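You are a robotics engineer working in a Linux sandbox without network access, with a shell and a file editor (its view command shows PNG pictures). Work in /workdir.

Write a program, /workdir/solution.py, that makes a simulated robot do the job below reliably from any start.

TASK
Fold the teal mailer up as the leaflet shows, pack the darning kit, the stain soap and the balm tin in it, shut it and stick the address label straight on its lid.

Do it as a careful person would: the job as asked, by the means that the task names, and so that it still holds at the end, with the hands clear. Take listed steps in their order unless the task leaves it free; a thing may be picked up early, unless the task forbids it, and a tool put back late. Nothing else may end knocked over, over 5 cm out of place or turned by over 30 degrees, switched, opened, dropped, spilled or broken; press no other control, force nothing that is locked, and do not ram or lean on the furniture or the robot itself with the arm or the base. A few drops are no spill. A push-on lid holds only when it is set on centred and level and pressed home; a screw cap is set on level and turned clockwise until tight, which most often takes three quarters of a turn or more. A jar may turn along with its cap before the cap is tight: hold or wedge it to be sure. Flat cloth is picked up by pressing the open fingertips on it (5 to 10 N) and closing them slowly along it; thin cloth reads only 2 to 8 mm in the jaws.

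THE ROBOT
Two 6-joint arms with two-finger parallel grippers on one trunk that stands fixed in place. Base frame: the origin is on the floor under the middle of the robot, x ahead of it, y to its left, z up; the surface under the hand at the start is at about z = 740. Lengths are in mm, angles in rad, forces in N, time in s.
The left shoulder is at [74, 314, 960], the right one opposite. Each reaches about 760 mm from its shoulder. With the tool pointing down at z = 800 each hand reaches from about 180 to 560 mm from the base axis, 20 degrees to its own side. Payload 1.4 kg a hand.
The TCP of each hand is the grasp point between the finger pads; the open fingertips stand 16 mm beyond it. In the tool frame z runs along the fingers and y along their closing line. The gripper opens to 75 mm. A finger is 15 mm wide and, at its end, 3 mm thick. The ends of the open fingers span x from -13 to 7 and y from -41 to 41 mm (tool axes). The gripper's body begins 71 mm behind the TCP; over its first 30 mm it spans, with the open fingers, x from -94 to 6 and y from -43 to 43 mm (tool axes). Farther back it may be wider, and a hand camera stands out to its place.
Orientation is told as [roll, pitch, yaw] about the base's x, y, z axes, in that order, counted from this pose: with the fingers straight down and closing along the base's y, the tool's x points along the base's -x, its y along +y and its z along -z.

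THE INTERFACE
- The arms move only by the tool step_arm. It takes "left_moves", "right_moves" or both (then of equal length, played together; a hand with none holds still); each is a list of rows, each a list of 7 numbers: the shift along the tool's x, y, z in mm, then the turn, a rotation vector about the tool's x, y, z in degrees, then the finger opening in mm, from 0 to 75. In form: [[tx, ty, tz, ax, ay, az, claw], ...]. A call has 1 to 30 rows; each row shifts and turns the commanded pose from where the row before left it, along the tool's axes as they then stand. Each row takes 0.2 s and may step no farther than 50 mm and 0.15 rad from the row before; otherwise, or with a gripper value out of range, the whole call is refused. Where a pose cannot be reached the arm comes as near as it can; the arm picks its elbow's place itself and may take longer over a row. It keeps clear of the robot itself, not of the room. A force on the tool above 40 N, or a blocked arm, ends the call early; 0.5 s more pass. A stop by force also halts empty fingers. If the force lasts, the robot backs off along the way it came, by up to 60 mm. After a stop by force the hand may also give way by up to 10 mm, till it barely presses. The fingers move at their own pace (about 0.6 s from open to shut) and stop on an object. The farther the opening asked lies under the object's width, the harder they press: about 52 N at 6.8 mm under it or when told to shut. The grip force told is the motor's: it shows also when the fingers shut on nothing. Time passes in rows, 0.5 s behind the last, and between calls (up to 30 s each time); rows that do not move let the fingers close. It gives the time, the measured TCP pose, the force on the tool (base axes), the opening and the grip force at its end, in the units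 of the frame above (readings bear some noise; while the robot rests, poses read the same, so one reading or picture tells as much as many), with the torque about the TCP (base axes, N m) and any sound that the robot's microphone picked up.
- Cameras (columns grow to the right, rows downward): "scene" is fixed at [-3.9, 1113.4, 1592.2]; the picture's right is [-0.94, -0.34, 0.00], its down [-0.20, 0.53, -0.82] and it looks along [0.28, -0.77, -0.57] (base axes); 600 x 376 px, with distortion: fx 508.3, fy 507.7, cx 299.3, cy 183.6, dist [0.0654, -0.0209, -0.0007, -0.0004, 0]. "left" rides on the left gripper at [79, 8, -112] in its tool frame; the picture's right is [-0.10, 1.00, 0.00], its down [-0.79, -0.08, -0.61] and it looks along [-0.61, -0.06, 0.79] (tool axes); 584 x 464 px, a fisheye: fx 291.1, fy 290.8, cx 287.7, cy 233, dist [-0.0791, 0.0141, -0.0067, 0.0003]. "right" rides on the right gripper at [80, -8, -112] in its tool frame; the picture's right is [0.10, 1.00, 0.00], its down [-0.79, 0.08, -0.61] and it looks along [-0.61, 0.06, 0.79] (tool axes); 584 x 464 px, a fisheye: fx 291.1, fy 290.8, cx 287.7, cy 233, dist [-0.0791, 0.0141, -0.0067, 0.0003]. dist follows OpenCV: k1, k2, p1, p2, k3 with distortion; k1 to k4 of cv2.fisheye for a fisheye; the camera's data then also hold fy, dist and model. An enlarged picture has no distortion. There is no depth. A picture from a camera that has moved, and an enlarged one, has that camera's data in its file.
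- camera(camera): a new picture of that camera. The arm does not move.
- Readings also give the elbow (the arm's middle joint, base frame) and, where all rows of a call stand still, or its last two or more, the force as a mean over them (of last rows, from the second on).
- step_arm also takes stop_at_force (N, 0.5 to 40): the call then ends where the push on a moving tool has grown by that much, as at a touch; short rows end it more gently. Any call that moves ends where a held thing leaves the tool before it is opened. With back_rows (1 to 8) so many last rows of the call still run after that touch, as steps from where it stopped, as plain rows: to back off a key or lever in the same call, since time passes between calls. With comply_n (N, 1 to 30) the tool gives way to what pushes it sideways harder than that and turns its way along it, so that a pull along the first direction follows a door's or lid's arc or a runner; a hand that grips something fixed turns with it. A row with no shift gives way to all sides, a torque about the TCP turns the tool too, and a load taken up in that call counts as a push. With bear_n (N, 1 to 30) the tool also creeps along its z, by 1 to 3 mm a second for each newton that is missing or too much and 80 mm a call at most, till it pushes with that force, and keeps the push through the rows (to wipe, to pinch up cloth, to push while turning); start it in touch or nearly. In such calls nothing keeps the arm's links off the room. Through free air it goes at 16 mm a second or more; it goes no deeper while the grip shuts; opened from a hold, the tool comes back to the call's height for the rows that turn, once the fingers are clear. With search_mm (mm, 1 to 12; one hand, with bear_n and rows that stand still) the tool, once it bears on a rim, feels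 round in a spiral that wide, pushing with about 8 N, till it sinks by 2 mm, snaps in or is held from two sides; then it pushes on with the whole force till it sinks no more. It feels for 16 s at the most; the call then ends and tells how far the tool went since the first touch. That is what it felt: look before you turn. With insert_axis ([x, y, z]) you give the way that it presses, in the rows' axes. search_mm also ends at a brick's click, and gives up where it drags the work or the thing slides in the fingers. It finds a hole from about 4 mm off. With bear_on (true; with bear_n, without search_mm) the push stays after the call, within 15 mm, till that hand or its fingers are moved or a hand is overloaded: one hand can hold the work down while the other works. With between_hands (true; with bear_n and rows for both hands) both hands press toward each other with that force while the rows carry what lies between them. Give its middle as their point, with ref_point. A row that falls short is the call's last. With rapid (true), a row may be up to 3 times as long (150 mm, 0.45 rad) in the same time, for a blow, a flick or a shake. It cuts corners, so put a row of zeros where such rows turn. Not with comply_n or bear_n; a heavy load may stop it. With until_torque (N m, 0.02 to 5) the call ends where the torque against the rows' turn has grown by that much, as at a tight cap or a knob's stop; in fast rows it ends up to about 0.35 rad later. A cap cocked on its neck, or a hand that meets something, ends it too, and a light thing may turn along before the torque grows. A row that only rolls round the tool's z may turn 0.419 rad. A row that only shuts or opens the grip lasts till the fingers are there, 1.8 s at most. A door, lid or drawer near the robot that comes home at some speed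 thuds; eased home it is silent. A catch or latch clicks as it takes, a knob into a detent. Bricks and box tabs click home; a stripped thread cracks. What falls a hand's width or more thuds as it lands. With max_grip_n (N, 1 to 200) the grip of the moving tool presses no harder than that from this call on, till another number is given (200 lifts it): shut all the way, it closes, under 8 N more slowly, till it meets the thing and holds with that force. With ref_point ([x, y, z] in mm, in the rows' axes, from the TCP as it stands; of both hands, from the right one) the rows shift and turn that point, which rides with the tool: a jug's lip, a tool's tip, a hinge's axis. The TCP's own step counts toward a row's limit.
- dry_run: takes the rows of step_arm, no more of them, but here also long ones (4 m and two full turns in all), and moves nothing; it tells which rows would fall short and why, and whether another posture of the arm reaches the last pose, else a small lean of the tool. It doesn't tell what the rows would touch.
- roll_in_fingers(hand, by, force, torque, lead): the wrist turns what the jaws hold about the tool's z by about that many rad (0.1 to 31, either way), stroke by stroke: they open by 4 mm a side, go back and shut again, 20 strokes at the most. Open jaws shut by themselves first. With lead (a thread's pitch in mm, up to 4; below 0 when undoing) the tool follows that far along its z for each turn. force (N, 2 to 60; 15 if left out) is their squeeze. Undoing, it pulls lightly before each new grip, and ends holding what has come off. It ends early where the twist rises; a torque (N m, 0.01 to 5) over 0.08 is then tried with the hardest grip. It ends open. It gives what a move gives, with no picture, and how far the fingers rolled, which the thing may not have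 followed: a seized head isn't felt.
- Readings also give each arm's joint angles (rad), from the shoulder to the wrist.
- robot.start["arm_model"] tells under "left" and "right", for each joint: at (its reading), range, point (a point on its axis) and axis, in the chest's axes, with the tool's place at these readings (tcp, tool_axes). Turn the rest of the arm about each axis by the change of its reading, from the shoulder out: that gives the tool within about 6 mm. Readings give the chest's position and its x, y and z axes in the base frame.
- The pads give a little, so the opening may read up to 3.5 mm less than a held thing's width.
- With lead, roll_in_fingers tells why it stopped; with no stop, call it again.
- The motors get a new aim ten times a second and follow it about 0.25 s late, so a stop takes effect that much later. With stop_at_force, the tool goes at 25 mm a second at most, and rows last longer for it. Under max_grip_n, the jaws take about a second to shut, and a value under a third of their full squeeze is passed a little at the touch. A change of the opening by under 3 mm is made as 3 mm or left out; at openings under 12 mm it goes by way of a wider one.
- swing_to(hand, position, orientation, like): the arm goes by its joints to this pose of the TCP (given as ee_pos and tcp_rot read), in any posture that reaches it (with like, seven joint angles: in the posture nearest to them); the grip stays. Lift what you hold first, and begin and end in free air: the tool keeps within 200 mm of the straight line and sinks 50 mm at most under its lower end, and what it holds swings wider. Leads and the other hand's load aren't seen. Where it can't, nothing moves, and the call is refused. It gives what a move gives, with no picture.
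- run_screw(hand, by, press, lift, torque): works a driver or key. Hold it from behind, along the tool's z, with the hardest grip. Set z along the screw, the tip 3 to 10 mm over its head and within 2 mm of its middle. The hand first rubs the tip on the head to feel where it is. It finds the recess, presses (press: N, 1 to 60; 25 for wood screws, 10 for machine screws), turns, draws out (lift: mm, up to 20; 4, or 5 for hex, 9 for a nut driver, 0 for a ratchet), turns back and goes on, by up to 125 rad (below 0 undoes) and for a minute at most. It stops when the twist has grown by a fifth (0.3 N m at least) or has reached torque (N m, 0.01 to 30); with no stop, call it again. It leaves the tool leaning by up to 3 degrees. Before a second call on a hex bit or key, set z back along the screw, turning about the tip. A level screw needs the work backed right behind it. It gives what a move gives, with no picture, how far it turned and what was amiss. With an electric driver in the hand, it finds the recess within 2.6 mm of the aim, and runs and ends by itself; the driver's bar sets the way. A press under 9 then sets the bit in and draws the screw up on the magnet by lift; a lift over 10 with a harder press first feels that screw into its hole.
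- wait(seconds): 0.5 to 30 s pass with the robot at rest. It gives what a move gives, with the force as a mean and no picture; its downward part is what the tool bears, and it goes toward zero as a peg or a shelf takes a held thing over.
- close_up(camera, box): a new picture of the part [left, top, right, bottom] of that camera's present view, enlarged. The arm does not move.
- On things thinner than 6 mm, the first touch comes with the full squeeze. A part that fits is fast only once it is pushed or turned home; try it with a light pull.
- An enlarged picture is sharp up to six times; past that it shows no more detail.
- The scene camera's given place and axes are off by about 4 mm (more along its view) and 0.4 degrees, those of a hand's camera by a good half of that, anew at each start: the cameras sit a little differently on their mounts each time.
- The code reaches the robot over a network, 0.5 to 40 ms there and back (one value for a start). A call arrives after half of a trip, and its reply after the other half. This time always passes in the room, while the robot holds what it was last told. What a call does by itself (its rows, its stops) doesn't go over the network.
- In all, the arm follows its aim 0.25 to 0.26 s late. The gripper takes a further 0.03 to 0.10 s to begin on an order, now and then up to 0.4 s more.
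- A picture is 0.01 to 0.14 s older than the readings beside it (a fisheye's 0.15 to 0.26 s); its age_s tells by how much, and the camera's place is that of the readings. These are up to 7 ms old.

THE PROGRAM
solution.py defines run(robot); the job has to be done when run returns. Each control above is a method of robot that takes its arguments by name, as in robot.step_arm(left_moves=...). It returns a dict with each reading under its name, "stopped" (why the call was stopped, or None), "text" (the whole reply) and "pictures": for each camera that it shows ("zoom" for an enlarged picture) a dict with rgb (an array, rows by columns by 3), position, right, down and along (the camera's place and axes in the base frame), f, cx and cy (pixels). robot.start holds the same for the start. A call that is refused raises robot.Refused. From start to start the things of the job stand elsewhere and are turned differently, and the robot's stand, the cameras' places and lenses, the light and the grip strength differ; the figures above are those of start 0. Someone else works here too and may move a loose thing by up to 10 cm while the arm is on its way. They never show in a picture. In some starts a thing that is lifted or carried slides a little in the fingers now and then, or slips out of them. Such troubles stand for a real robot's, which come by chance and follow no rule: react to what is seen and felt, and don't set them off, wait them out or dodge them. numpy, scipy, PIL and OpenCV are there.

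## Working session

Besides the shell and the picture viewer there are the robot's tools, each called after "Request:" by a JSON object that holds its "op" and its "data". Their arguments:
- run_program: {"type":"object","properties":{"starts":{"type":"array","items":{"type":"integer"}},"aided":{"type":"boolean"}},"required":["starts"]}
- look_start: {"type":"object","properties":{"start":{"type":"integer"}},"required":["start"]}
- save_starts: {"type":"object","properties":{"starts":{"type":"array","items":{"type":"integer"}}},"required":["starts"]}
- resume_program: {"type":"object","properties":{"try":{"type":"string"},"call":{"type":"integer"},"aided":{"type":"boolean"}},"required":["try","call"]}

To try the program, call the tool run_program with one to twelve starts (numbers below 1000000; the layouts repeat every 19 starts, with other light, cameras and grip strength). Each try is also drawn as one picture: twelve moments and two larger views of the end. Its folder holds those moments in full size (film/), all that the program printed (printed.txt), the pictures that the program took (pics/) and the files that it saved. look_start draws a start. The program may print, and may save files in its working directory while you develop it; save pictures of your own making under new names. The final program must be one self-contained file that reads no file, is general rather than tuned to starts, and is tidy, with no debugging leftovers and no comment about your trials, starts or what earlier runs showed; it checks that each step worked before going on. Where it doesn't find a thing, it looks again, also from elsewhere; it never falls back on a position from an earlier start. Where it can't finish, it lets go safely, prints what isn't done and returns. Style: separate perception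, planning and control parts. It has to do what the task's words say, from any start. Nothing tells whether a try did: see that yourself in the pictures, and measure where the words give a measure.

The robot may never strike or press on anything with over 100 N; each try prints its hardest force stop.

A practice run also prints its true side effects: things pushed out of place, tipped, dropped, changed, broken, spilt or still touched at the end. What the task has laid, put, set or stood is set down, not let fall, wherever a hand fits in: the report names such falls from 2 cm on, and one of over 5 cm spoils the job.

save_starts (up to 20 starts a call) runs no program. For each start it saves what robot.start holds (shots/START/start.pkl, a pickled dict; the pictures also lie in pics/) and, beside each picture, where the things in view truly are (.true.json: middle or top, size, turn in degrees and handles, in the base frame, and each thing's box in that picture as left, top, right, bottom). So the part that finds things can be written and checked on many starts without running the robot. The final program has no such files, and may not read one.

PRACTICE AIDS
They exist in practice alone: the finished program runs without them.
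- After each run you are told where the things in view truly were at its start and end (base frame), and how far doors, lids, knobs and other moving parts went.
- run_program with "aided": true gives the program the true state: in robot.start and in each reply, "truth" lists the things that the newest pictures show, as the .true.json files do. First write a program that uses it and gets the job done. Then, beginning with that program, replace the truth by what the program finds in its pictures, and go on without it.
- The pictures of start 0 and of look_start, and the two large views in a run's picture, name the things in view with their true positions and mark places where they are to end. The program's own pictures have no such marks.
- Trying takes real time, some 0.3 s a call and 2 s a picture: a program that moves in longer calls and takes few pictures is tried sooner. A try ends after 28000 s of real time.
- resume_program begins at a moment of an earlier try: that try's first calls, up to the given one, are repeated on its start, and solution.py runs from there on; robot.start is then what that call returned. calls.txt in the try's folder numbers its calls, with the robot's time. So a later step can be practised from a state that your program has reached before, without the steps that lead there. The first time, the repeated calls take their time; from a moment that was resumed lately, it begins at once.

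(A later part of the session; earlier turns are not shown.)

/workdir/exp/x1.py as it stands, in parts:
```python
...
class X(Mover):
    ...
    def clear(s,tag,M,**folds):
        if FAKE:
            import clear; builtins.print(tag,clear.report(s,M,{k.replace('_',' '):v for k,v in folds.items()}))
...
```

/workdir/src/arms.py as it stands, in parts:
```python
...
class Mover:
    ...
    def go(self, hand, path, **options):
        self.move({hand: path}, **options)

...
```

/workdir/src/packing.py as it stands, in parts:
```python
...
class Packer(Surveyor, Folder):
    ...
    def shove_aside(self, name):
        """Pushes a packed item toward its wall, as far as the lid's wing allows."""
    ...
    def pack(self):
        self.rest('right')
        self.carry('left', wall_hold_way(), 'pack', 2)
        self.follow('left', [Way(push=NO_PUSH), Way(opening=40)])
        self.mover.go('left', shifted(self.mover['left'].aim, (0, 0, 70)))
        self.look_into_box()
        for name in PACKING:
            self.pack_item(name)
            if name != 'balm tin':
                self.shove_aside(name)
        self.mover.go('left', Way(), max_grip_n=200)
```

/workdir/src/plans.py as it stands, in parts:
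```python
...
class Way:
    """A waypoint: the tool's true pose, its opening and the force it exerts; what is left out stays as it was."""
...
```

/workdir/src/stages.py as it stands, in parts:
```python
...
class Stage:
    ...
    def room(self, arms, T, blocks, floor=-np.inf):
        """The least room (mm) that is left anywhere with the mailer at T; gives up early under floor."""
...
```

```bash
cd /workdir && cat src/room.py src/closing.py src/labelling.py
```

```text
import numpy as np
from geom import *
from mailer import *
from body import *
from things import *


def item_block(name, T):
    return T @ pose((0, 0, ITEMS[name][2] / 2)), np.array(ITEMS[name]) / 2


class Room:
    """What is known of the things on the table."""

    def __init__(self):
        self.mailer = self.label = self.feeder = None
        self.items = {}
        self.table = self.near = self.far = None

    def place_label(self, T):
        self.label, self.feeder = T, T @ pose((FEEDER_BEHIND_LABEL, 0, -FEEDER[2]))

    def fixed(self):
        """Blocks round what must not be touched. Until the feeder is found, it may be anywhere."""
        leaflet = [(pose((self.far, 0, TABLE), rot(EY, 30)) @ pose((100, 0, 130)), vec(100, 900, 170))]
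        if self.feeder is None:
            return leaflet + [(lying(500, 0, 0, 50), vec(500, 900, 50))]
        return leaflet + [(self.feeder @ pose((0, 0, FEEDER[2] / 2)), np.array(FEEDER) / 2 + 1)] + (
            [] if self.label is None else [(self.label, np.array(LABEL) / 2 + 1)])

    def loose(self, but=None):
        return [item_block(name, T) for name, T in self.items.items() if name != but]

    def distance(self, name, balls):
        return clear_of_blocks(balls[None], [item_block(name, self.items[name])])[0]

    def blocks(self):
        return self.fixed() + self.loose() + self.mailer.blocks()


def looking(eye, target, side):
    """The tool's pose that puts its camera at eye, on the given side, with the target clear of the fingers."""
    R = tool_axes(target - eye, side) @ rot(EY, 15)
    return pose(eye - R @ vec(79, 0, -112), R)


def vantage_points(router, target, distances, slopes, count=260, seed=0, size=45.0):
    """Free postures from which the hand's camera sees a target of that size past the other arm: (motor angles, eye)."""
    random, found = np.random.default_rng(seed), []
    for _ in range(count):
        slope, around = random.uniform(*slopes), random.uniform(60, 300)
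        eye = target + random.uniform(*distances) * vec(cosd(slope) * cosd(around), cosd(slope) * sind(around), sind(slope))
        turn = random.uniform(70, 290)
        q = router.arm.posture(looking(eye, target, vec(cosd(turn), sind(turn), 0.3)))
        if q is not None and router.arm.chain.margin(q) > 0.2:
            line = np.c_[np.linspace(eye, target, 8)[:-2], np.linspace(10, size, 6)]
            if clear_of_balls(line[None], router.others)[0] > 0:
                found.append((q, eye))
    if not found:
        return []
    room = router.clearance(np.array([q for q, _ in found]))
    return [(q, eye) for (q, eye), r in zip(found, room) if r > 30]


def most_varied(postures, count):
    """Postures that differ as much as can be, in an order that keeps the ways short."""
    weights, chosen = vec(1.5, 1, 1, 1.5, 1.5, 1), [postures[0]]
    while len(chosen) < min(count, len(postures)):
        chosen.append(max(postures, key=lambda q: min(np.linalg.norm((q - c) * weights) for c in chosen)))
    ordered = [chosen.pop(0)]
    while chosen:
        ordered.append(chosen.pop(int(np.argmin([np.linalg.norm(q - ordered[-1]) for q in chosen]))))
    return ordered
import numpy as np
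from folding import *


class Closer(Folder):
    """Folds the lid's flaps and shuts the box."""

    def against(self, holder, ways, share, axes=(1, 1, 0)):
        """The holding hand's answer to the pushes of the working hand's ways."""
        return [Way(push=self.mover[holder].push - share * way.push * axes) for way in ways]

    def twist(self, hand, name, ways, rest_angle):
        """Breaks a flap's crease by turning the jaws about it, which leaves the lid nearly unloaded."""
        ways_in, twist, ways_out = ways
        for attempt in range(3):
            self.inspect(hand, {'lid': 6, name: 4 + 16 * (attempt > 0)}, ways_in[0], target=(30, 0, 100))
            if self.fold(name) > 30:
                return
            lid = self.fold('lid')
            leaning = self.room.mailer.T @ panel_pose('lid', {'back': 90, 'lid': lid}) @ inv(panel_pose('lid', {'back': 90}))
            self.travel(hand, placed(leaning, hand, ways_in[0]).T, ways_in[0].opening)
            self.mover.go(hand, placed(leaning, hand, ways_in[1:]), rest=1)
            self.follow(hand, twist, rest=2)
            self.mover.wait(1)
            self.follow(hand, ways_out)
            self.expect({name: rest_angle})
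            self.inspect(hand, {'lid': 6, name: 20}, ways_out[-1], target=(30, 0, 100))
            if self.fold(name) > 30:
                return
        raise Trouble(f'the {name} cannot be creased')

    def crease_tuck(self):
        self.hold_wall()
        self.carry('left', wall_hold_way(), 'tuck', 22)
        self.twist('right', 'tuck', tuck_twist_ways(), 45)
        self.rest('right')
        self.carry('left', wall_hold_way(), 'shut', 18)

    def fold_wing(self, hand):
        """Creases a wing and lays it on the lid, where the jaws then hold both."""
        holder, name = OTHER[hand], f'{hand} wing'
        self.twist(hand, name, wing_twist_ways(), 48)
        for attempt in range(3):
            near, fold = wing_fold_ways(min(self.fold(name), 65))
            self.reach(hand, near, rest=1)
            fold = self.at(hand, fold)
            self.mover.move({hand: fold, holder: self.against(holder, fold, 0.7)}, speed=60, rest=3)
            if 4 < self.mover[hand].width < 16:
                self.expect({name: 172, 'lid': 3})
                return
            self.follow(hand, wing_release_ways(3), speed=70)
            self.inspect(hand, {'lid': 6, name: 30}, near[0], target=(30, 0, 100))
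        raise Trouble(f'the {name} cannot be folded')

    def fold_wings(self):
        self.fold_wing('right')
        self.mover.go('left', [Way(push=NO_PUSH), Way(opening=40), shifted(self.mover['left'].aim, (0, 0, 55))])
        self.mover.go('right', Way(push=(0, 0, -4)))
        self.fold_wing('left')
        self.mover.wait(8)
        self.follow('left', wing_release_ways(3), speed=70)
        self.expect({'left wing': 100})

    def shut_lid(self):
        """The right hand lowers the lid halfway; the left one folds the tuck flap under, leads it in and presses."""
        self.rest('left')
        self.follow('right', [lower_lid_way(3, 0, 7)] + [lower_lid_way(a, 2, 7) for a in (15, 30, 46)], turn=20, rest=2)
        self.expect({'lid': 44})
        self.inspect('left', {'lid': 6, 'tuck': 8}, knee_ways(44, 42)[0][0], target=(0, 0, 100))
        lid = self.fold('lid')
        near, fold, lower = knee_ways(lid, min(self.fold('tuck'), 52))
        self.reach('left', near, rest=1)
        fold = self.at('left', fold)
        self.mover.move({'left': fold, 'right': self.against('right', fold, 0.8, 1)}, speed=50, rest=2)
        self.mover.move({'left': self.at('left', lower[0]), 'right': Way(push=(0, 0, -2))}, speed=50, rest=3)
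        self.follow('right', wing_release_ways(lid), speed=70)
        self.follow('left', lower[1:], speed=40, turn=20, rest=1)
        self.follow('left', lid_down_ways(), speed=50, turn=25, rest=1)
        self.expect({'lid': 90, 'tuck': 90, 'left wing': 90, 'right wing': 90})
        self.rest('right')
        self.press_lid()

    def press_lid(self):
        self.inspect('left', {'lid': 15}, press_lid_way(90, under=40))
        if self.fold('lid') < 70:
            raise Trouble('the tuck flap has not gone into the box')
        self.reach('left', [press_lid_way(90, under=under) for under in (45, 12, -3)], speed=60, rest=1)
        self.mover.go('left', Way(push=(0, 0, -9)), rest=3)
        self.mover.wait(10)
        self.follow('left', [Way(push=NO_PUSH), press_lid_way(90, under=60)])
        self.expect({'lid': 90})
import numpy as np
from survey import *


class Labeller(Surveyor):
    """Takes the address label off its feeder with the right hand and sticks it on the lid."""

    def find_label(self):
        room = self.room
        T, misfit = fit_solid([self.view_from('right', room.label[:3, 3], (240, 360), (55, 90))], 'label', room.label)
        room.place_label(T if misfit < 3 else self.search('right', 'label'))

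    def pick_label(self):
        """Pinches the end of the label that juts out and peels it off; gives the grip."""
        for attempt in range(4):
            self.find_label()
            grip = best_label_grip(self.mover.arms, self.room)
            near, pinch, lift = (placed(self.room.label, 'left', ways) for ways in pick_label_ways(grip))
            self.travel('right', near[0].T, near[0].opening, rest=2)
            T, misfit = fit_solid([self.eyes.take('right')], 'label', self.room.label, partly=True)
            if misfit < 4 and gap(T, self.room.label)[0] < 10 or attempt == 3:
                break
        self.mover.go('right', near[1:], speed=60, rest=2)
        self.mover.go('right', pinch, speed=15, rest=4)
        self.mover.go('right', lift, speed=50)
        return grip

    def label_in_hand(self, grip):
        """How far the label is shifted and turned from its proper place in the jaws; None where it is not there."""
        expected, views = self.mover['right'].aim @ held_label(grip), []
        for attempt in range(4):
            seen_from = [view.pose[:3, 3] for view in views]
            views.append(self.view_from('left', expected[:3, 3], (220, 340), (35, 90), shun=seen_from, size=20))
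            if attempt:
                T, misfit = fit_solid(views, 'label', expected, 50, (1, 1, 1, 0, 1, 1), partly=True)
                if misfit < 2 + 0.5 * attempt:
                    error = inv(expected) @ T
                    return pose((*error[:2, 3], 0), rot(EZ, heading(error)))
        return None

    def stick_label(self):
        for attempt in range(3):
            self.rest('left')
            grip = self.pick_label()
            self.inspect('left')
            lid = self.room.mailer.T @ LABEL_ON_LID
            arc, away = (placed(lid, 'left', ways) for ways in lay_label_ways(grip))
            self.travel('right', shifted(arc[0].T, (0, -60, 30)), margin=15)
            self.mover.go('right', arc[0], speed=80, rest=2)
            error = self.label_in_hand(grip)
            if error is not None:
                break
        else:
            raise Trouble('the label cannot be picked up')
        self.room.label = None
        correction = held_label(grip) @ inv(error) @ inv(held_label(grip))
        arc, away = ([Way(way.T @ correction, way.opening) for way in ways] for ways in (arc, away))
        self.travel('left', lid @ shifted(hold_label_way(60).T, (20, 40, 0)), 0)
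        self.mover.go('right', arc, speed=40, rest=2)
        self.mover.go('left', placed(lid, 'left', [hold_label_way(30), hold_label_way(3), hold_label_way(0, 4)]), speed=60, rest=2)
        self.mover.go('right', away[0], rest=2)
        self.mover.go('right', away[1:], speed=40)
        self.mover.go('left', placed(lid, 'left', [hold_label_way(0), hold_label_way(40)]), speed=60)
        self.rest('right')

    def smooth_label(self):
        """Presses the label on all over, and looks how it lies."""
        lid = self.room.mailer.T @ LABEL_ON_LID
        self.travel('left', lid @ smooth_label_way(30, 0, 45).T, 0)
        for x, y in ((30, -15), (30, 15), (0, 15), (0, -15), (-30, -15), (-30, 15)):
            self.mover.go('left', placed(lid, 'left', [smooth_label_way(x, y, 22), smooth_label_way(x, y, 0, 6)]), speed=60, rest=3)
            self.mover.go('left', placed(lid, 'left', [smooth_label_way(x, y, 0), smooth_label_way(x, y, 22)]), speed=60)
        T, misfit = fit_solid([self.view_from('left', lid[:3, 3], (260, 360), (60, 90))], 'label', lid, 40)
        self.rest('left')
        if misfit > 4 or abs(heading(inv(lid) @ T)) > 8:
            raise Trouble('the label does not lie straight on the lid')
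```

```bash
cd /workdir && cat src/folding.py src/arms.py
```

```text
import numpy as np
from worker import *


class Folder(Worker):
    """Folds the flat blank up into an open box. Each crease is taken far beyond square, since it springs back."""

    def drag_blank(self):
        arms = self.mover.arms
        for attempt in range(4):
            self.inspect('left', near=scoop_ways()[0], target=(80, 40, 0))
            here, goal = self.room.mailer.T, self.places['scoop']
            if attempt or not can_drag(here, goal):
                goal = place_for_scoop(arms, self.room.fixed(), here)
            good = STAGES['scoop'].room(arms, here, self.room.fixed()) > 4
            if np.allclose(here, goal, atol=0.01) or good and (attempt or np.hypot(*gap(here, goal)) < 20):
                return
            ways = drag_ways()
            self.approach({hand: ways[0] for hand in SIDE})
            self.mover.move({h: self.at(h, ways[1]) for h in SIDE}, rest=1)
            self.mover.move({h: self.at(h, ways[2:4]) for h in SIDE}, speed=40)
            self.mover.move({h: placed(goal, h, ways[4]) for h in SIDE}, speed=60, turn=15, rest=2)
            self.mover.move({h: placed(goal, h, ways[5:]) for h in SIDE})
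            self.expect(T=goal)
        raise Trouble('the blank cannot be drawn into reach')

    def scoop(self):
        """Gets a finger of the left hand under the lid's wing."""
        scoop, stop = scoop_ways(), backstop_ways()
        self.approach({'left': scoop[0], 'right': stop[0]})
        self.mover.move({'left': self.at('left', scoop[1]), 'right': self.at('right', stop[1])}, rest=1)
        self.mover.move({'left': self.at('left', scoop[2:4]), 'right': self.at('right', stop[2:4])}, speed=50, rest=2)
        for way in scoop[4:]:
            self.follow('left', way, speed=50)
        self.follow('right', stop[4:])

    def grip_lid(self):
        """Raises the lid with the back wall, and pinches it with the left hand."""
        loose = {'back': 10, 'lid': 4, 'left wing': 6}
        for attempt in range(5):
            start = max(self.fold('back') - 8, 10)
            if start > 10:
                self.reach('left', [raise_lid_way(start, 70), raise_lid_way(start)])
            else:
                self.scoop()
            pin = max((pin_base_ways(x) for x in (0, 7, 14, 21)),
                      key=lambda ways: min(room_for(self.mover.arms, 'right', self.at('right', ways), []), 10))
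            self.inspect('right', loose, pin[0], TIPPED, (60, 0, 0))
            self.expect(T=levelled(self.room.mailer.T))
            self.reach('right', pin, speed=70, rest=1)
            self.follow('left', [raise_lid_way(a) for a in (10, 20, 35, 50, 65, 80) if a >= start] + [lid_way(78, 7, opening=30)])
            self.follow('left', lid_way(82, 8), rest=3)
            held = 1.2 < self.mover['left'].width < 4.5
            if not held:
                self.back_off('left', 50, 90)
            self.follow('right', [Way(push=NO_PUSH), pin[0]])
            self.expect({'back': 80 if held else 20, 'lid': 7 * held, 'left wing': 0})
            self.rest('right')
            if held:
                return
            self.inspect('left', loose | {'back': 25}, scoop_ways()[0], target=(80, 40, 0))
        raise Trouble('the lid cannot be raised')

    def crease_back_wall(self):
        """The left hand lays the lid over the base, and the right one presses the back wall down."""
        goal, right = self.places['back'], self.mover['right']
        over = (self.at('left', [lid_way(62, 4)])
                + placed(self.places['upright'] @ pose((8, 0, 0)), 'left', [lid_way(62, 4)])
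                + placed(self.places['upright'], 'left', [lid_way(85, 8), lid_way(106, 8)])
                + placed(goal, 'left', [lid_way(114, 8), lid_way(126, 9), lid_way(141, 9), Way(push=(0, 0, -3))]))
        self.mover.go('left', over, speed=60, turn=20, rest=2)
        self.expect({'back': 138, 'lid': 8}, goal)
        self.inspect('right', {'back': 4, 'lid': 5}, press_back_way(138, 50))
        mailer = self.room.mailer
        grip = inv(mailer.T @ panel_pose('lid', mailer.folds)) @ self.mover['left'].pose
        self.reach('right', [press_back_way(138, 50), press_back_way(138, 6)], rest=1)
        for angle, force in ((141, 8), (146, 16), (150, 22), (154, 24), (156, 27), (157, 30)):
            self.mover.move({'right': self.at('right', press_back_way(angle, force=force)),
                             'left': self.at('left', lid_way(angle, min(4, 155 - angle), grip, push=(0, 0, -2)))},
                            speed=50, rest=3)
            if force >= 24:
                self.mover.wait(12)
                if apply(right.pose, (0, 0, TIP))[2] < mailer.T[2, 3] + 18:
                    break
        self.follow('right', [press_back_way(146), press_back_way(138, 10), press_back_way(138, 50)])
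        self.rest('right')
        self.follow('left', lid_way(125, 5, grip), speed=80, turn=25)
        self.mover.go('left', placed(self.places['front'], 'left', lid_way(102, 2)), speed=80, turn=25)
        self.expect({'back': 100, 'lid': 0, 'left back ear': -44, 'right back ear': -44}, self.places['front'])

    def raise_front_wall(self):
        """The left hand rocks the mailer by its lid, so that the right one can pinch the front wall and bend it up."""
        goal = self.places['front']
        self.mover.go('left', placed(goal, 'left', [lid_way(92), lid_way(80, tilt=10), lid_way(74, tilt=26)]),
                      speed=80, turn=20, rest=2)
        self.expect({'back': 82, 'lid': -8}, goal @ rocked(22))
        for attempt in range(3):
            self.inspect('right', {'back': 10, 'lid': 10, 'left back ear': 12, 'right back ear': 12},
                         front_way(0, 28, 75, 90), TIPPED, (-30, 0, 20))
            tilt = np.degrees(np.arcsin(-self.room.mailer.T[2, 0]))
            self.reach('right', [front_way(0, 50 - tilt, 75, back) for back in (80, 0)], rest=1)
            if self.pinch('right', 1.2, 8):
                break
            self.back_off('right', 75, 80)
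        else:
            raise Trouble('the front wall cannot be gripped')
        level, steps = levelled(self.room.mailer.T @ inv(rocked(tilt))), ((16, 40), (7, 65), (0, 88))
        self.mover.move({'right': [placed(level @ rocked(t), 'right', front_way(a)) for t, a in steps] + [Way(push=(0, 0, -8))],
                         'left': placed(goal, 'left', [lid_way(88 - t / 2, tilt=t) for t, _ in steps] + [Way()])},
                        turn=25, rest=2)
        if self.mover['right'].width < 1.2:
            raise Trouble('the front wall has slipped')
        self.back_off('left', 50, 100)
        self.expect({'front': 88, 'back': 88, 'lid': 0}, level)
        self.rest('left')
        self.carry('right', front_way(90), 'left')

    def carry(self, hand, grip, stage, force=14.0):
        """Slides the mailer to its place for a stage, and holds it down there."""
        goal = self.places[stage]
        self.mover.go(hand, [Way(push=(0, 0, -2)), placed(goal, hand, Way(grip.T))], speed=60, turn=20)
        self.mover.press(hand, force)
        self.expect(T=goal)

    def loose_walls(self, hand, spread):
        return {'front': 3, 'back': 5, 'lid': 5} | {f'{hand} {part}': s for part, s in spread.items()}

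    def fold_ears(self, hand):
        self.inspect(hand, self.loose_walls(hand, {'back ear': 12}), ear_ways('front')[0][0], target=(0, SIDE[hand] * 50, 40))
        for wall in ('front', 'back'):
            name, (approach, fold, away) = f'{hand} {wall} ear', ear_ways(wall)
            for attempt in range(3):
                self.reach(hand, approach, rest=1)
                self.follow(hand, fold, speed=70, rest=2)
                self.mover.wait(8)
                self.follow(hand, away, speed=100)
                self.expect({name: 82})
                self.inspect(hand, self.loose_walls(hand, {f'{wall} ear': 25}), away[-1], target=(0, SIDE[hand] * 50, 40))
                if self.fold(name) > 60:
                    break
            else:
                raise Trouble(f'the {name} does not stay folded')

    def raise_flap(self, hand):
        """The holding hand tips the mailer, so that this one gets under the side flap and breaks its crease."""
        holder, name = OTHER[hand], f'{hand} outer'
        under, (up, away) = under_flap_ways(hand), raise_flap_ways()
        for attempt in range(3):
            held = self.mover.state(holder)
            tipped = self.at(holder, Way(tipped_for(hand))).T @ inv(self.room.mailer.T) @ held.T
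            self.reach(hand, under[:2])
            self.mover.go(holder, [Way(push=NO_PUSH), tipped], turn=15, rest=2)
            self.follow(hand, under[2:], speed=80, rest=1)
            self.mover.go(holder, [held.T, held], turn=15, rest=1)
            self.follow(hand, up, speed=70, rest=2)
            self.follow(hand, away, speed=110)
            self.expect({name: 40})
            self.inspect(hand, self.loose_walls(hand, {'outer': 20, 'top': 4, 'inner': 4}), roll_ways()[0],
                         target=(0, SIDE[hand] * 60, 40))
            if self.fold(name) > 22:
                return
        raise Trouble(f'the {hand} side wall cannot be raised')

    def roll_wall(self, hand):
        """Rolls the flap over the ears and squeezes it into a double wall."""
        arm, self.mover.clicks = self.mover[hand], 0
        self.reach(hand, roll_ways(self.fold(f'{hand} outer') - 8), speed=70, rest=2)
        self.follow(hand, wall_way(32, 0, y=96.5), rest=3)
        for attempt in range(6):
            if arm.width < 10:
                break
            self.follow(hand, [Way(opening=min(arm.width + 7, 75)), wall_way(15, y=97.5)], rest=1)
            self.pinch(hand, 0, 10)
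        if not 6 < arm.width < 10:
            raise Trouble(f'the {hand} wall does not close')
        self.mover.wait(4)
        self.expect(side_done(hand))

    def lock_wall(self, hand):
        """Slides the inner wall down under a light grip and presses on its top, till both its tabs have clicked in."""
        arm, T = self.mover[hand], self.room.mailer.T
        T = T @ pose((0, apply(inv(T) @ arm.pose, (0, 0, 10))[1] - SIDE[hand] * 99.5, 0))
        for attempt in range(4):
            for stroke in range(2):
                if self.mover.clicks < 2:
                    self.mover.go(hand, placed(T, hand, [Way(opening=20, push=NO_PUSH), wall_way(30)]), rest=1, max_grip_n=10)
                    self.mover.go(hand, Way(opening=0), rest=9)
                    self.mover.go(hand, placed(T, hand, wall_way(18, push=(0, 0, -15))), speed=30, rest=2)
            self.mover.go(hand, [Way(arm.pose, push=NO_PUSH), Way(opening=30)], rest=1, max_grip_n=200)
            self.mover.go(hand, placed(T, hand, [wall_way(92), wall_top_way(90), wall_top_way(79)]), rest=1)
            for force in (3, 10, 20):
                self.mover.go(hand, placed(T, hand, wall_top_way(70, force)), speed=40, rest=2)
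            self.mover.go(hand, placed(T, hand, [Way(push=NO_PUSH), wall_top_way(100)]))
            if self.mover.clicks >= 2 or attempt == 3:
                break
            self.mover.go(hand, placed(T, hand, [wall_way(92, 36), wall_way(30)]))
        if not self.mover.clicks:
            raise Trouble(f'the tabs of the {hand} wall do not click in')

    def hold_wall(self):
        """The left hand takes the box by its left wall."""
        for attempt in range(3):
            self.inspect('left', {'back': 3, 'lid': 5}, wall_hold_way(100))
            self.approach({'left': wall_hold_way(100, 40)})
            self.follow('left', wall_hold_way(), rest=1)
            if self.pinch('left', 6, 11):
                return
            self.follow('left', [Way(opening=40), wall_hold_way(100)])
        raise Trouble('the left wall cannot be gripped')

    def change_hands(self):
        self.hold_wall()
        self.back_off('right', 40, 80)
        self.rest('right')
        self.carry('left', wall_hold_way(), 'right')
import re
import numpy as np
from geom import *
from plans import *

SHORTFALL = re.compile(r'(left|right) hand out of reach.*?row (\d+).*?short by ([\d.]+) mm and ([\d.]+) rad')


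class Stopped(Trouble):
    """The robot has ended a move early."""


class Arm:
    """One arm: its readings, its commanded pose, and the calibration between read and true poses.

    The calibration holds six joint offsets (degrees), the shift and turn of the arm's foot and
    the shift and turn of the camera on its mount (mm, degrees).
    """
    SAG = np.radians([0, 0.08, 0.12, 0.3, 0, 0])
    STIFFNESS = vec(80, 80, 80, 10, 10, 10)

    def __init__(self, name, start):
        self.name = name
        self.chain = Chain(start['arm_model'][name], np.array(start['chest position']))
        self.calibration = np.zeros(18)
        self.update(start)
        self.set_command(self.read)
        self.opening, self.in_doubt = self.width, False

    def update(self, reply):
        n = self.name
        self.read = pose(reply[n + '_ee_pos'], from_rpy(reply[n + '_tcp_rot']))
        self.q = self.chain.ik(self.read, np.array(reply[n + '_joint angles'])[Chain.USED], 4)[0]
        self.joints, self.width = reply[n + '_joint angles'], reply[n + '_gripper_width']
        self.grip = reply[n + '_grasp_force']

    def sag(self, q):
        """How far the joints give beyond their readings under the arm's own weight."""
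        T, P, A = self.chain.frames(q)
        weights = [(12, (P[1] + P[2]) / 2), (10, (P[2] + P[3]) / 2), (4.5, (P[3] + P[4]) / 2),
                   (4, P[5]), (7, apply(T, (-40, 0, -100)))]
        torque = np.zeros(6)
        for j in (1, 2, 3):
            for w, c in weights[j - 1:]:
                torque[j] += w * (A[j][1] * (c - P[j])[0] - A[j][0] * (c - P[j])[1]) / 1000
        return self.SAG * torque

    def foot(self, c):
        p = self.chain.point[0]
        R = exp_rot(np.radians(c[9:12]))
        return pose(p - R @ p + c[6:9], R)

    def true_at(self, q, calibration=None, sag=None):
        c = self.calibration if calibration is None else calibration
        return self.foot(c) @ self.chain.fk(q + np.radians(c[:6]) + (self.sag(q) if sag is None else sag))

    def joints_for(self, T, seed):
        """Motor angles near the seed that put the tool truly at T, and what is left of the error."""
        c = self.calibration
        offset = np.radians(c[:6])
        q, error = self.chain.ik(inv(self.foot(c)) @ T, seed + offset)
        return q - offset - self.sag(q), error

    def posture(self, T):
        """Motor angles for T, without the sag or the limits; None where it is too far."""
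        q = self.chain.solve(inv(self.foot(self.calibration)) @ T)
        return None if q is None else q - np.radians(self.calibration[:6])

    @property
    def pose(self):
        return self.true_at(self.q)

    def lead(self, q, push):
        """How far the motors' aim has to lead for the fingertips to exert a force."""
        T, J = self.chain.jacobian(q)
        return J.T @ np.r_[push, np.cross(TIP * T[:3, 2], push)] / 1000 / self.STIFFNESS

    def set_command(self, T):
        self.command, self.command_q = T, self.chain.ik(T, self.q)[0]
        self.push, self.aim = np.zeros(3), self.true_at(self.command_q)

    def settle(self, command, q, way):
        self.command, self.command_q = command, q
        self.aim, self.opening, self.push = way.T, way.opening, way.push

    def calibrate(self, calibration):
        self.calibration = calibration
        self.set_command(self.command)


def nearest_on_path(poses, T):
    between = [blend(A, B, s) for A, B in zip(poses, poses[1:]) for s in np.linspace(0, 1, 9)]
    return min(between, key=lambda P: np.hypot(*gap(P, T)))


class Mover:
    """Moves the hands along true poses in the base frame."""

    def __init__(self, robot):
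        self.robot = robot
        self.arms = {h: Arm(h, robot.start) for h in SIDE}
        self.time = robot.start['time_s']
        self.clicks = 0

    def __getitem__(self, hand):
        return self.arms[hand]

    def take(self, reply):
        self.time = reply['time_s']
        self.clicks += sum(line.count('click') for line in reply['text'].split('\n') if line.startswith('heard'))
        for arm in self.arms.values():
            arm.update(reply)
        return reply

    def wait(self, seconds):
        self.take(self.robot.wait(seconds=float(np.clip(seconds, 0.5, 30))))

    def state(self, hand):
        arm = self[hand]
        return Way(arm.aim, arm.opening, arm.push)

    def rows_through(self, paths, speed, turn):
        """Rows of (motor angles, waypoint) through the waypoints, of which each hand has equally many."""
        rows = {h: [] for h in paths}
        at = {h: self.state(h) for h in paths}
        q = {h: self[h].command_q for h in paths}
        for ways in zip(*paths.values()):
            to = {h: (way if isinstance(way, Way) else Way(way)).after(at[h]) for h, way in zip(paths, ways)}
            seconds = max(max(*(gap(at[h].T, to[h].T) / vec(speed, turn)), abs(to[h].opening - at[h].opening) / 70,
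                              np.linalg.norm(to[h].push - at[h].push) / 20) for h in paths)
            n = max(1, int(np.ceil(seconds * 5 - 0.01)))
            for h in paths:
                a, b, arm = at[h], to[h], self[h]
                for s in np.arange(1, n + 1) / n:
                    way = a.toward(b, s)
                    q[h], error = arm.joints_for(way.T, q[h])
                    if error > 1 or arm.chain.margin(q[h]) < -0.03:
                        raise Trouble(f'the {h} hand cannot reach {np.round(way.T[:3, 3])}')
                    led = q[h] + arm.lead(q[h], way.push)
                    rows[h].append((np.clip(led, *(arm.chain.range + (0.03, -0.03)).T), way))
            at = to
        return rows

    def refined(self, rows):
        """The rows, with those split that step farther than the robot allows."""
        out = {h: [] for h in rows}
        last = {h: self[h].command_q for h in rows}
        for row in zip(*rows.values()):
            row = dict(zip(rows, row))
            n = 1 + int(max(max(gap(self[h].chain.fk(last[h]), self[h].chain.fk(q)) / vec(46, 8.2))
                            for h, (q, _) in row.items()))
            for h, (q, way) in row.items():
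                out[h] += [(last[h] + (q - last[h]) * (i + 1) / n, way) for i in range(n)]
                last[h] = q
        return out

    def send(self, rows, options):
        """One call of up to 30 rows; gives the reply and the poses that were asked for."""
        poses = {h: [self[h].command] + [self[h].chain.fk(q) for q, _ in r] for h, r in rows.items()}
        moves = {}
        for h, P in poses.items():
            steps = [inv(A) @ B for A, B in zip(P, P[1:])]
            moves[h + '_moves'] = [[*np.round(D[:3, 3], 4).tolist(), *np.round(np.degrees(rotvec(D[:3, :3])), 4).tolist(),
                                    round(float(way.opening), 1)] for D, (_, way) in zip(steps, rows[h])]
        return self.take(self.robot.step_arm(**moves, **options)), poses

    def fall_short(self, rows, poses, shortfalls):
        """Notes where the robot has left the aims, when it has cut a row short and dropped the rest; gives that row."""
        row = min(int(row) for _, row, _, _ in shortfalls)
        missing = {hand: vec(float(mm), np.degrees(float(rad))) for hand, _, mm, rad in shortfalls}
        for h, P in poses.items():
            arm, step = self[h], np.array(gap(P[row - 1], P[row]))
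            share = 1 - np.clip(missing.get(h, np.zeros(2)) @ step / (step @ step + 1e-9), 0, 1)
            (q, before), (_, after) = ([(arm.command_q, self.state(h))] + rows[h])[row - 1:row + 1]
            command = blend(P[row - 1], P[row], share)
            arm.settle(command, arm.chain.ik(command, q)[0], before.toward(after, share))
            arm.in_doubt |= h in missing
        return row

    def play(self, rows, rest=0, **options):
        """Sends the rows; tells whether all of them ran. It goes on where a held thing has left or a row was a little short."""
        rows = {h: r + r[-1:] * rest for h, r in rows.items()}
        resumed = 0
        while len(next(iter(rows.values()))):
            rows = self.refined(rows)
            reply, poses = self.send({h: r[:30] for h, r in rows.items()}, options)
            stopped, shortfalls = reply['stopped'] or '', SHORTFALL.findall(reply['text'])
            idle = {h: (self[h].command_q, self.state(h)) for h in SIDE if h not in rows}
            if 'now the measured' in stopped:
                for arm in self.arms.values():
                    arm.set_command(arm.read)
                if 'left the tool' not in stopped or resumed > 3:
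                    if idle:
                        self.play({h: [row] for h, row in idle.items()})
                    return False
                done = int(re.search(r'row (\d+)', stopped).group(1))
                rows.update({h: [row] * len(next(iter(rows.values()))) for h, row in idle.items()})
            elif shortfalls:
                done = self.fall_short(rows, poses, shortfalls)
                if resumed > 3 or any(float(mm) > 6 or float(rad) > 0.07 for _, _, mm, rad in shortfalls):
                    return False
            elif stopped or 'out of reach' in reply['text']:
                for h, P in poses.items():
                    self[h].set_command(nearest_on_path(P, self[h].read))
                    self[h].in_doubt = True
                return False
            else:
                for h, r in rows.items():
                    self[h].settle(poses[h][-1], *r[:30][-1])
                rows = {h: r[30:] for h, r in rows.items()}
                continue
            resumed += 1
            rows = {h: r[min(done, len(r) - 1):] for h, r in rows.items()}
        return True

    def move(self, paths, speed=150, turn=36, rest=0, **options):
        """Straight lines through each hand's waypoints, at speed (mm/s) and turn (degrees/s) at the most."""
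        paths = {h: p if isinstance(p, list) else [p] for h, p in paths.items()}
        if not self.play(self.rows_through(paths, speed, turn), rest, **options):
            raise Stopped(f'the {" and ".join(paths)} hand was stopped on its way')

    def go(self, hand, path, **options):
        self.move({hand: path}, **options)

    def press(self, hand, force, rest=2):
        """Bears down with that force, or with as much of it as the robot allows."""
        self.play(self.rows_through({hand: [Way(push=(0, 0, -force))]}, 60, 20), rest)

    def swing(self, hand, postures, opening=None, rest=0):
        """Goes by the joints through the postures."""
        arm, rows = self[hand], []
        opening = arm.opening if opening is None else opening
        for a, b in zip([arm.command_q] + postures, postures):
            P = arm.chain.fk(np.linspace(a, b, 11))
            n = 1 + int((np.array([gap(A, B) for A, B in zip(P, P[1:])]) * 10 / (40, 7.8)).max())
            rows += [(q, Way(arm.true_at(q), opening, np.zeros(3))) for q in np.linspace(a, b, n + 1)[1:]]
        if not self.play({hand: rows}, rest):
            raise Stopped(f'the {hand} arm was stopped on its way')
        if arm.in_doubt:
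            self.confirm_aim(arm)

    def confirm_aim(self, arm):
        """Tells the robot an arm's aim outright, since rows only add to an aim that it may have changed."""
        try:
            self.take(self.robot.swing_to(hand=arm.name, position=arm.command[:3, 3].tolist(), like=list(arm.joints),
                                          orientation=[float(a) for a in to_rpy(arm.command[:3, :3])]))
            arm.in_doubt = False
        except self.robot.Refused:
            pass
```

```bash
cd /workdir && python3 - <<'E'
p='src/packing.py';s=open(p).read()
s=s.replace("""                self.shove_aside(name)
        self.mover.go('left', Way(), max_grip_n=200)""","""                self.shove_aside(name)
        self.room.items.clear()
        self.mover.go('left', Way(), max_grip_n=200)""")
open(p,'w').write(s)
E
sed -i 's/^LAST = .*/LAST = 15/' hooks.py; cat dev.py; grep -n "PACKING" -A6 src/plans.py | head -60; cat /tmp/t3.py; python3 build.py dev; cat verbose.txt; ls /tmp/x.py
```

```text
# DEVELOPMENT HARNESS
import os, sys, pickle, time as _time, traceback, builtins
np.set_printoptions(precision=1, suppress=True, linewidth=220)
_log = open('log.txt', 'w')
def say(*a): builtins.print(*a, file=_log, flush=True)
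SHORT = {'front wall': 'front', 'back wall': 'back', 'tuck flap': 'tuck'}
def _short(n):
    n = n[12:]; n = SHORT.get(n, n)
    return n.replace(' lid wing', ' wing').replace(' wall top', ' top').replace(' wall', '')
def _abbr(n): return {'front': 'F', 'back': 'B', 'lid': 'L', 'tuck': 'T'}.get(n) or ''.join(w[0] for w in n.split())
def _fs(f): return ' '.join('%s%.0f' % (_abbr(k), v) for k, v in f.items() if abs(v) > 1.5)
def _key(r): return '%.1f_%.0f_%.0f' % (r['time_s'], sum(r['left_ee_pos']), sum(r['right_ee_pos']))
class Spy:
    def __init__(s, robot):
        s.robot, s.start, s.truth, s.all, s.calls, s.key, s.kcall, s.G = robot, dict(robot.start), [], {}, 0, None, 0, np.eye(4)
        s.Refused = getattr(robot, 'Refused', Exception); s.note(robot.start); s.now = robot.start['time_s']
    def note(s, r):
        if r.get('truth'):
            s.truth = r['truth']; s.all.update({t['name']: t for t in r['truth']})
        s.now = r.get('time_s', 0) or getattr(s, 'now', 0)
    def __getattr__(s, name):
        def call(**k):
            r = getattr(s.robot, name)(**k); s.calls += 1; s.note(r)
            if name == 'step_arm':
                s.key, s.kcall, s.last = _key(r), s.calls, r
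                bad = [l for l in r['text'].split('\n') if 'out of reach' in l]
                if r['stopped'] or bad: say('   STOP call', s.calls, (r['stopped'] or '')[:150], [b[:200] for b in bad], _where())
                for l in r['text'].split('\n'):
                    if l.startswith('heard'): say('   ', l, _where())
            return r
        return call
    def thing(s, name):
        t = s.all.get(name)
        return t and s.G @ pose((*t['centre'][:2], t['centre'][2] - t['size'][2] / 2), rot(EZ, t['yaw'] + (90 if name in ('teal mailer', 'address label') else 0)))
    def folds(s): return {_short(t['name']): t['now'] for t in s.truth if 'now' in t and t['name'].startswith('teal')}
    def brief(s):
        T = s.thing('teal mailer'); f = s.folds()
        return '' if T is None else 'TRUE %.0f,%.0f,%.0f t%g %s' % (T[0, 3], T[1, 3], heading(T), s.all['teal mailer']['tilt'], _fs({k: f[k] for k in PANELS if k in f}))
def _where(): return '<'.join('%s:%d' % (f.name, f.lineno) for f in traceback.extract_stack()[::-1] if f.name not in ('_where', 'call', 'send', 'play', 'move', 'go', 'swing', 'run', '<module>', 'wrapped', 'attempt'))[:70]
def _err(T, U, period=360): return 'none' if T is None or U is None else '%s %.0f' % ((inv(U) @ T)[:3, 3], wrap(heading(T) - heading(U), period))
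def _save(job, spy, index):
    state = dict(index=index, G=spy.G, all=spy.all, calls=spy.kcall, start={k: v for k, v in spy.first.items() if k != 'truth'},
                 arms={h: {k: v for k, v in vars(a).items() if k != 'chain'} for h, a in job.mover.arms.items()},
                 eyes=(job.eyes.mount, job.eyes.scene_error, job.eyes.table), mailer=(job.room.mailer.T, job.room.mailer.folds),
                 room={k: v for k, v in vars(job.room).items() if k != 'mailer'},
                 job={k: v for k, v in vars(job).items() if k not in ('mover', 'eyes', 'room')})
    os.makedirs('/tmp/states', exist_ok=True); pickle.dump(state, open('/tmp/states/' + spy.key, 'wb')); pickle.dump(state, open('state%02d.pkl' % index, 'wb'))
def _load(spy):
    want = np.array(_key(spy.start).split('_'), float)
    near = [f for f in os.listdir('/tmp/states') if (np.abs(np.array(f.split('_'), float) - want) <= (.25, 1, 1)).all()]
    return pickle.load(open(max(('/tmp/states/' + f for f in near), key=os.path.getmtime), 'rb'))
def restore(spy, s):
    spy.start, spy.G, spy.all, spy.calls = s['start'], s['G'], s['all'] | spy.all, s['calls']; job = Job(spy)
    for h, v in s['arms'].items(): vars(job.mover[h]).update(v)
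    job.eyes.mount, job.eyes.scene_error, job.eyes.table = s['eyes']
    vars(job.room).update(s['room']); job.room.mailer = Mailer(*s['mailer']); vars(job).update(s['job'])
    return job
def run(robot):
    global SPY
    SPY = spy = Spy(robot); first = 0
    if robot.start['time_s'] > 0:
        s = _load(spy); job = restore(spy, s); first = s['index']; job.mover.take(robot.start); spy.key, spy.kcall = _key(robot.start), spy.calls
    else: job = Job(spy)
    spy.first, spy.job = spy.start, job; t0 = _time.process_time()
    exec(open('/workdir/hooks.py').read(), globals())
    try:
        for i, step in list(enumerate(job.steps()))[first:LAST + 1]:
            name = getattr(step, '__name__', None) or step.func.__name__ + str(step.args)
            if i: _save(job, spy, i)
            say('== %d %s call %d t=%.0f' % (i, name, spy.kcall, spy.now), spy.brief())
            step(); after(job, spy, i)
        if spy.key: _save(job, spy, i + 1)
        say('== END call %d t=%.0f cpu %.0f' % (spy.kcall, spy.now, _time.process_time() - t0), spy.brief())
    except Exception as e:
        say('FAIL', repr(e), [(f.name, f.lineno) for f in traceback.extract_tb(e.__traceback__)][1:], 'call', spy.calls, spy.brief())
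        failed(job, spy)
277:PACKING = {'darning kit': (pose((0, 30, CARD)), (27, 23, 32)),
278-           'stain soap': (pose((0, -26, CARD)), (27, 23, 32)),
279-           'balm tin': (pose((8, -4, CARD + 4), rot(EZ, -70) @ rot(EX, 10)), (20, 16, 25))}
280-CLEAR_OF_WINGS = 76.0
281-
282-
283-def item_way(lean, z, opening=None, yaw=0.0):
import sys,json,glob; sys.path.insert(0,'/workdir')
from offline import *
np.set_printoptions(suppress=True,precision=2,linewidth=170)
print(ITEMS)
for f in ('102_start2/state16','093_start9/state16'):
    s=pickle.load(open(f'runs/{f}.pkl','rb')); a=s['all']; m=a['teal mailer']; T=lying(*m['centre'][:2],m['yaw']+90)
    for k in ITEMS: print(k,apply(inv(T),a[k]['centre']),wrap(a[k]['yaw']-heading(T),180),a[k]['tilt'],a[k]['size'])
A,r,s=load('102_start1',15); T=lying(388,79,-4)
for l in (22,28,33): print(A['left'].posture(T@pose((-8,-6,3))@item_way(l,0).T))
print(A['left'].chain.range)
2618 lines
ls: cannot access '/tmp/x.py': No such file or directory
```

Request:
{"op": "resume_program", "data": {"try": "102_start1", "call": 216, "aided": true}}

```text
start 1: the program ran to its end; ended at 635 s after 75 calls; force stops 0; side effects: none; picture: runs/104_start1/film.png
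truly, at the start (base frame, mm): teal mailer middle [378.0, 95.0, 741.0], turned -81.0 degrees; darning kit middle [455.0, 364.0, 748.0], turned -66.0 degrees; teal mailer inside top [382.0, 96.0, 743.0], turned -81.0 degrees; stain soap middle [536.0, 467.0, 748.0], turned 139.0 degrees; balm tin middle [682.0, 312.0, 748.0], turned -135.0 degrees; address label middle [549.0, -341.0, 815.0], turned -128.0 degrees; teal mailer right front ear middle [303.0, -47.0, 741.0], turned to -0.0 degrees (shut 90.0, open 0.0); teal mailer front wall middle [282.0, 80.0, 741.0], turned to 0.0 degrees (shut 90.0, open 0.0); teal mailer right outer wall middle [400.0, -40.0, 741.0], turned to 0.0 degrees (shut 90.0, open 0.0); teal mailer right wall top middle [405.0, -77.0, 741.0], turned to 0.0 degrees (shut 90.0, open 0.0); teal mailer left wall top middle [351.0, 268.0, 741.0], turned to 0.0 degrees (shut 90.0, open 0.0); teal mailer left outer wall middle [357.0, 231.0, 741.0], turned to 0.0 degrees (shut 90.0, open 0.0); teal mailer left front ear middle [263.0, 208.0, 741.0], turned to -0.0 degrees (shut 90.0, open 0.0); teal mailer left inner wall middle [345.0, 305.0, 741.0], turned to 0.0 degrees (shut 90.0, open 0.0); teal mailer right inner wall middle [411.0, -114.0, 741.0], turned to 0.0 degrees (shut 90.0, open 0.0); teal mailer left back ear middle [454.0, 238.0, 741.0], turned to 0.0 degrees (shut 90.0, open 0.0)
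truly, at the end (base frame, mm): teal mailer middle [406.0, 93.0, 741.0], turned -99.0 degrees; darning kit middle [414.0, 141.0, 751.0], turned -12.0 degrees; teal mailer inside top [410.0, 92.0, 743.0], turned -99.0 degrees; stain soap middle [402.0, 42.0, 751.0], turned 176.0 degrees; balm tin middle [413.0, 90.0, 751.0], turned 145.0 degrees; teal mailer tuck flap middle [475.0, 82.0, 965.0], turned to 0.0 degrees (shut 90.0, open 0.0); teal mailer lid middle [472.0, 82.0, 872.0], turned to -1.0 degrees (shut 90.0, open 0.0); teal mailer front wall middle [342.0, 103.0, 775.0], turned to 89.3 degrees (shut 90.0, open 0.0); teal mailer right wall top middle [390.0, -6.0, 810.0], turned to 87.9 degrees (shut 90.0, open 0.0); teal mailer right lid wing middle [453.0, -34.0, 873.0], turned to 0.1 degrees (shut 90.0, open 0.0); teal mailer left wall top middle [422.0, 192.0, 810.0], turned to 88.0 degrees (shut 90.0, open 0.0); teal mailer left lid wing middle [488.0, 198.0, 873.0], turned to 7.6 degrees (shut 90.0, open 0.0); teal mailer right front ear middle [355.0, 0.0, 775.0], turned to 89.6 degrees (shut 90.0, open 0.0); teal mailer right inner wall middle [391.0, -2.0, 776.0], turned to 91.5 degrees (shut 90.0, open 0.0); teal mailer right outer wall middle [389.0, -9.0, 776.0], turned to 89.6 degrees (shut 90.0, open 0.0); teal mailer back wall middle [470.0, 82.0, 776.0], turned to 89.2 degrees (shut 90.0, open 0.0)
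truly, parts that move: teal mailer right front ear turns from 90 (shut) to 0 (open) degrees: -0 at the start, -0 to 148.5 on the way, 89.6 at the end; teal mailer front wall turns from 90 (shut) to 0 (open) degrees: 0 at the start, 0 to 89.3 on the way, 89.3 at the end; teal mailer right outer wall turns from 90 (shut) to 0 (open) degrees: 0 at the start, -4.1 to 90.3 on the way, 89.6 at the end; teal mailer right wall top turns from 90 (shut) to 0 (open) degrees: 0 at the start, 0 to 98.1 on the way, 87.9 at the end; teal mailer left wall top turns from 90 (shut) to 0 (open) degrees: 0 at the start, 0 to 98.5 on the way, 88 at the end; teal mailer left outer wall turns from 90 (shut) to 0 (open) degrees: 0 at the start, -0.1 to 90.3 on the way, 89.6 at the end; teal mailer left front ear turns from 90 (shut) to 0 (open) degrees: -0 at the start, -0 to 156.1 on the way, 89.6 at the end; teal mailer left inner wall turns from 90 (shut) to 0 (open) degrees: 0 at the start, 0 to 111 on the way, 91.4 at the end
```

```bash
cd /workdir && ./logs.sh 1 '' 190; cat logs.sh
```

```text
#### runs/104_start1/
== 15 pack call 216 t=478 TRUE 420,75,12 t0 lfe90 lbe90 lo90 lt89 li91 rfe90 ro90 rt88 ri92
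  fit1 c223 v1 sup 0.89 n185 err [-0.9 -1.9 -0.1] 0 L-1~1/0 14<inspect:1895<look_into_box:2309<p
  item darning kit moved 1 err [ 1.8 -0.4  0. ] 0
  fit2 c230 v1 sup 0.78 n202 err [-0.3 -0.3 -0.8] 0 L-0~1/0 14<approach:1906<pack_item:2346<pack
  fit3 c236 v1 sup 0.89 n210 err [-0.5 -0.2 -0.1] 1 L-1~1/0 14<inspect:1895<look_into_box:2309<p
  fit4 c242 v1 sup 0.92 n211 err [-0.1  0.6  0.3] 1 L-1~1/0 14<inspect:1895<look_into_box:2309<s
  fit5 c248 v1 sup 0.91 n208 err [0.2 0.8 0.3] 1 L-1~1/0 14<inspect:1895<look_into_box:2309<s
  item stain soap moved 3 err [-1.2  0.7  0. ] 0
  fit6 c255 v1 sup 0.94 n254 err [-0.2  0.2 -0.6] 0 L0~1/0 14<approach:1906<pack_item:2346<pack
  fit7 c261 v1 sup 0.86 n113 err [ 0.1 -0.1  0.3] 0 L-1~1/0 14<inspect:1895<look_into_box:2309<p
  fit8 c267 v1 sup 0.83 n140 err [ 3.2 -0.3  0.1] -2 L-0~1/0 14<inspect:1895<look_into_box:2309<s
  item balm tin moved 4 err [-2.8  1.3  0. ] -43
  item balm tin moved 3 err [-2.8  2.5  0. ] -43
  fit9 c284 v1 sup 0.92 n194 err [ 1.7  0.1 -0.1] 0 L1~1/0 14<approach:1906<pack_item:2346<pack
  fit10 c290 v1 sup 0.89 n108 err [ 0.6 -0.4  0.5] -0 L-2~1/-1 14<inspect:1895<look_into_box:2309<p
== END call 291 t=635 cpu 4 TRUE 401,94,-9 t0 F89 lw8 lt88 rfe90 ro90 rt88 ri92
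#!/bin/bash
# logs.sh N [grep pattern]: logs of the newest N runs
cd /workdir; for d in $(ls -d runs/*/ | sort -V | tail -${1:-1}); do echo "#### $d"; grep -E "${2:-.}" $d/log.txt | cut -c1-${3:-250}; done
```

View /workdir/runs/104_start1/film.png

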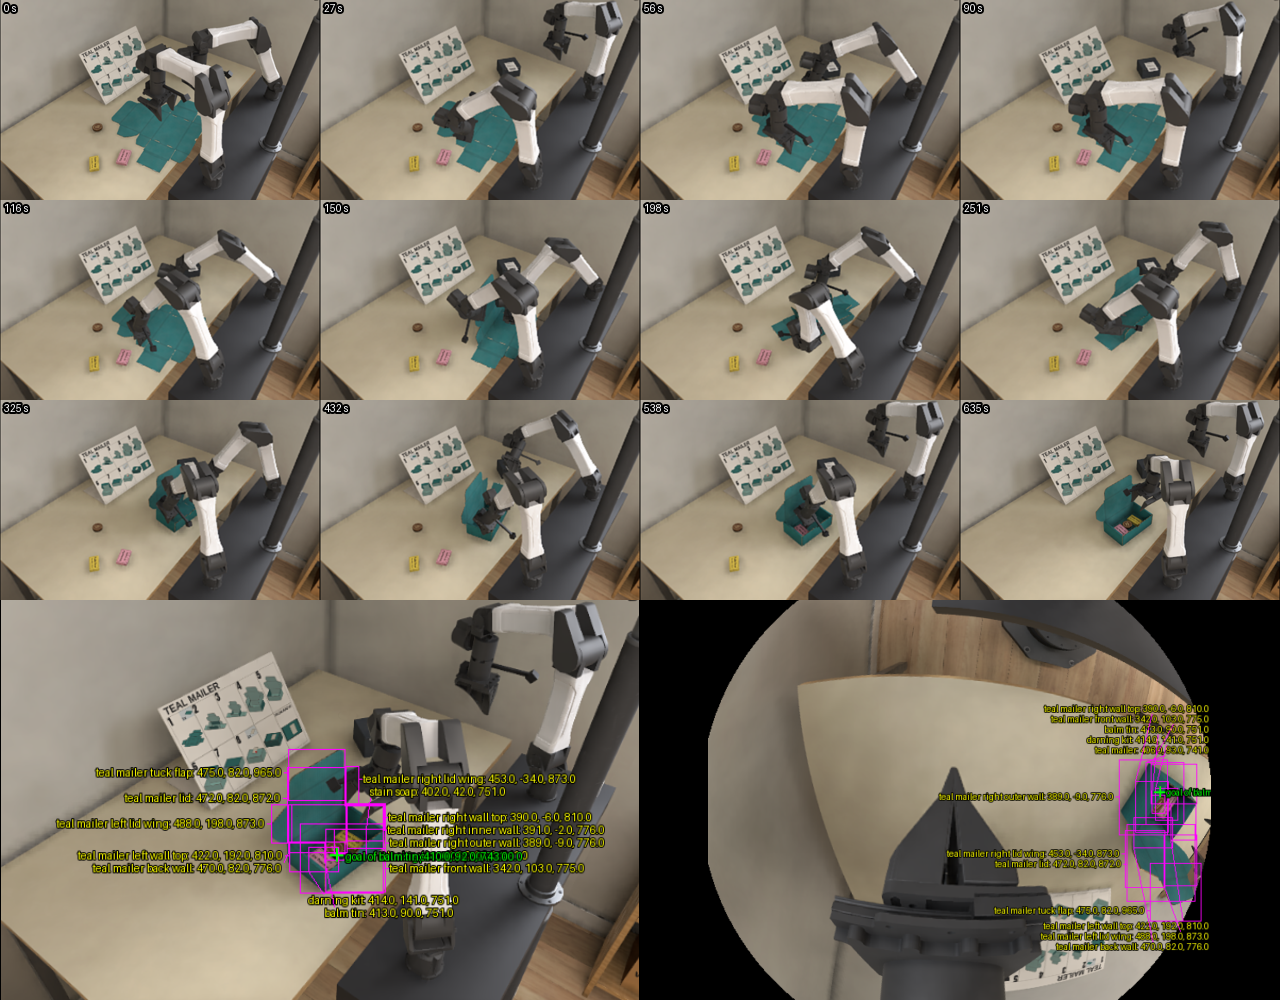

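```bash
cd /workdir && sed -i 's/^LAST = .*/LAST = 20/' hooks.py; nproc
```

```text
2
```

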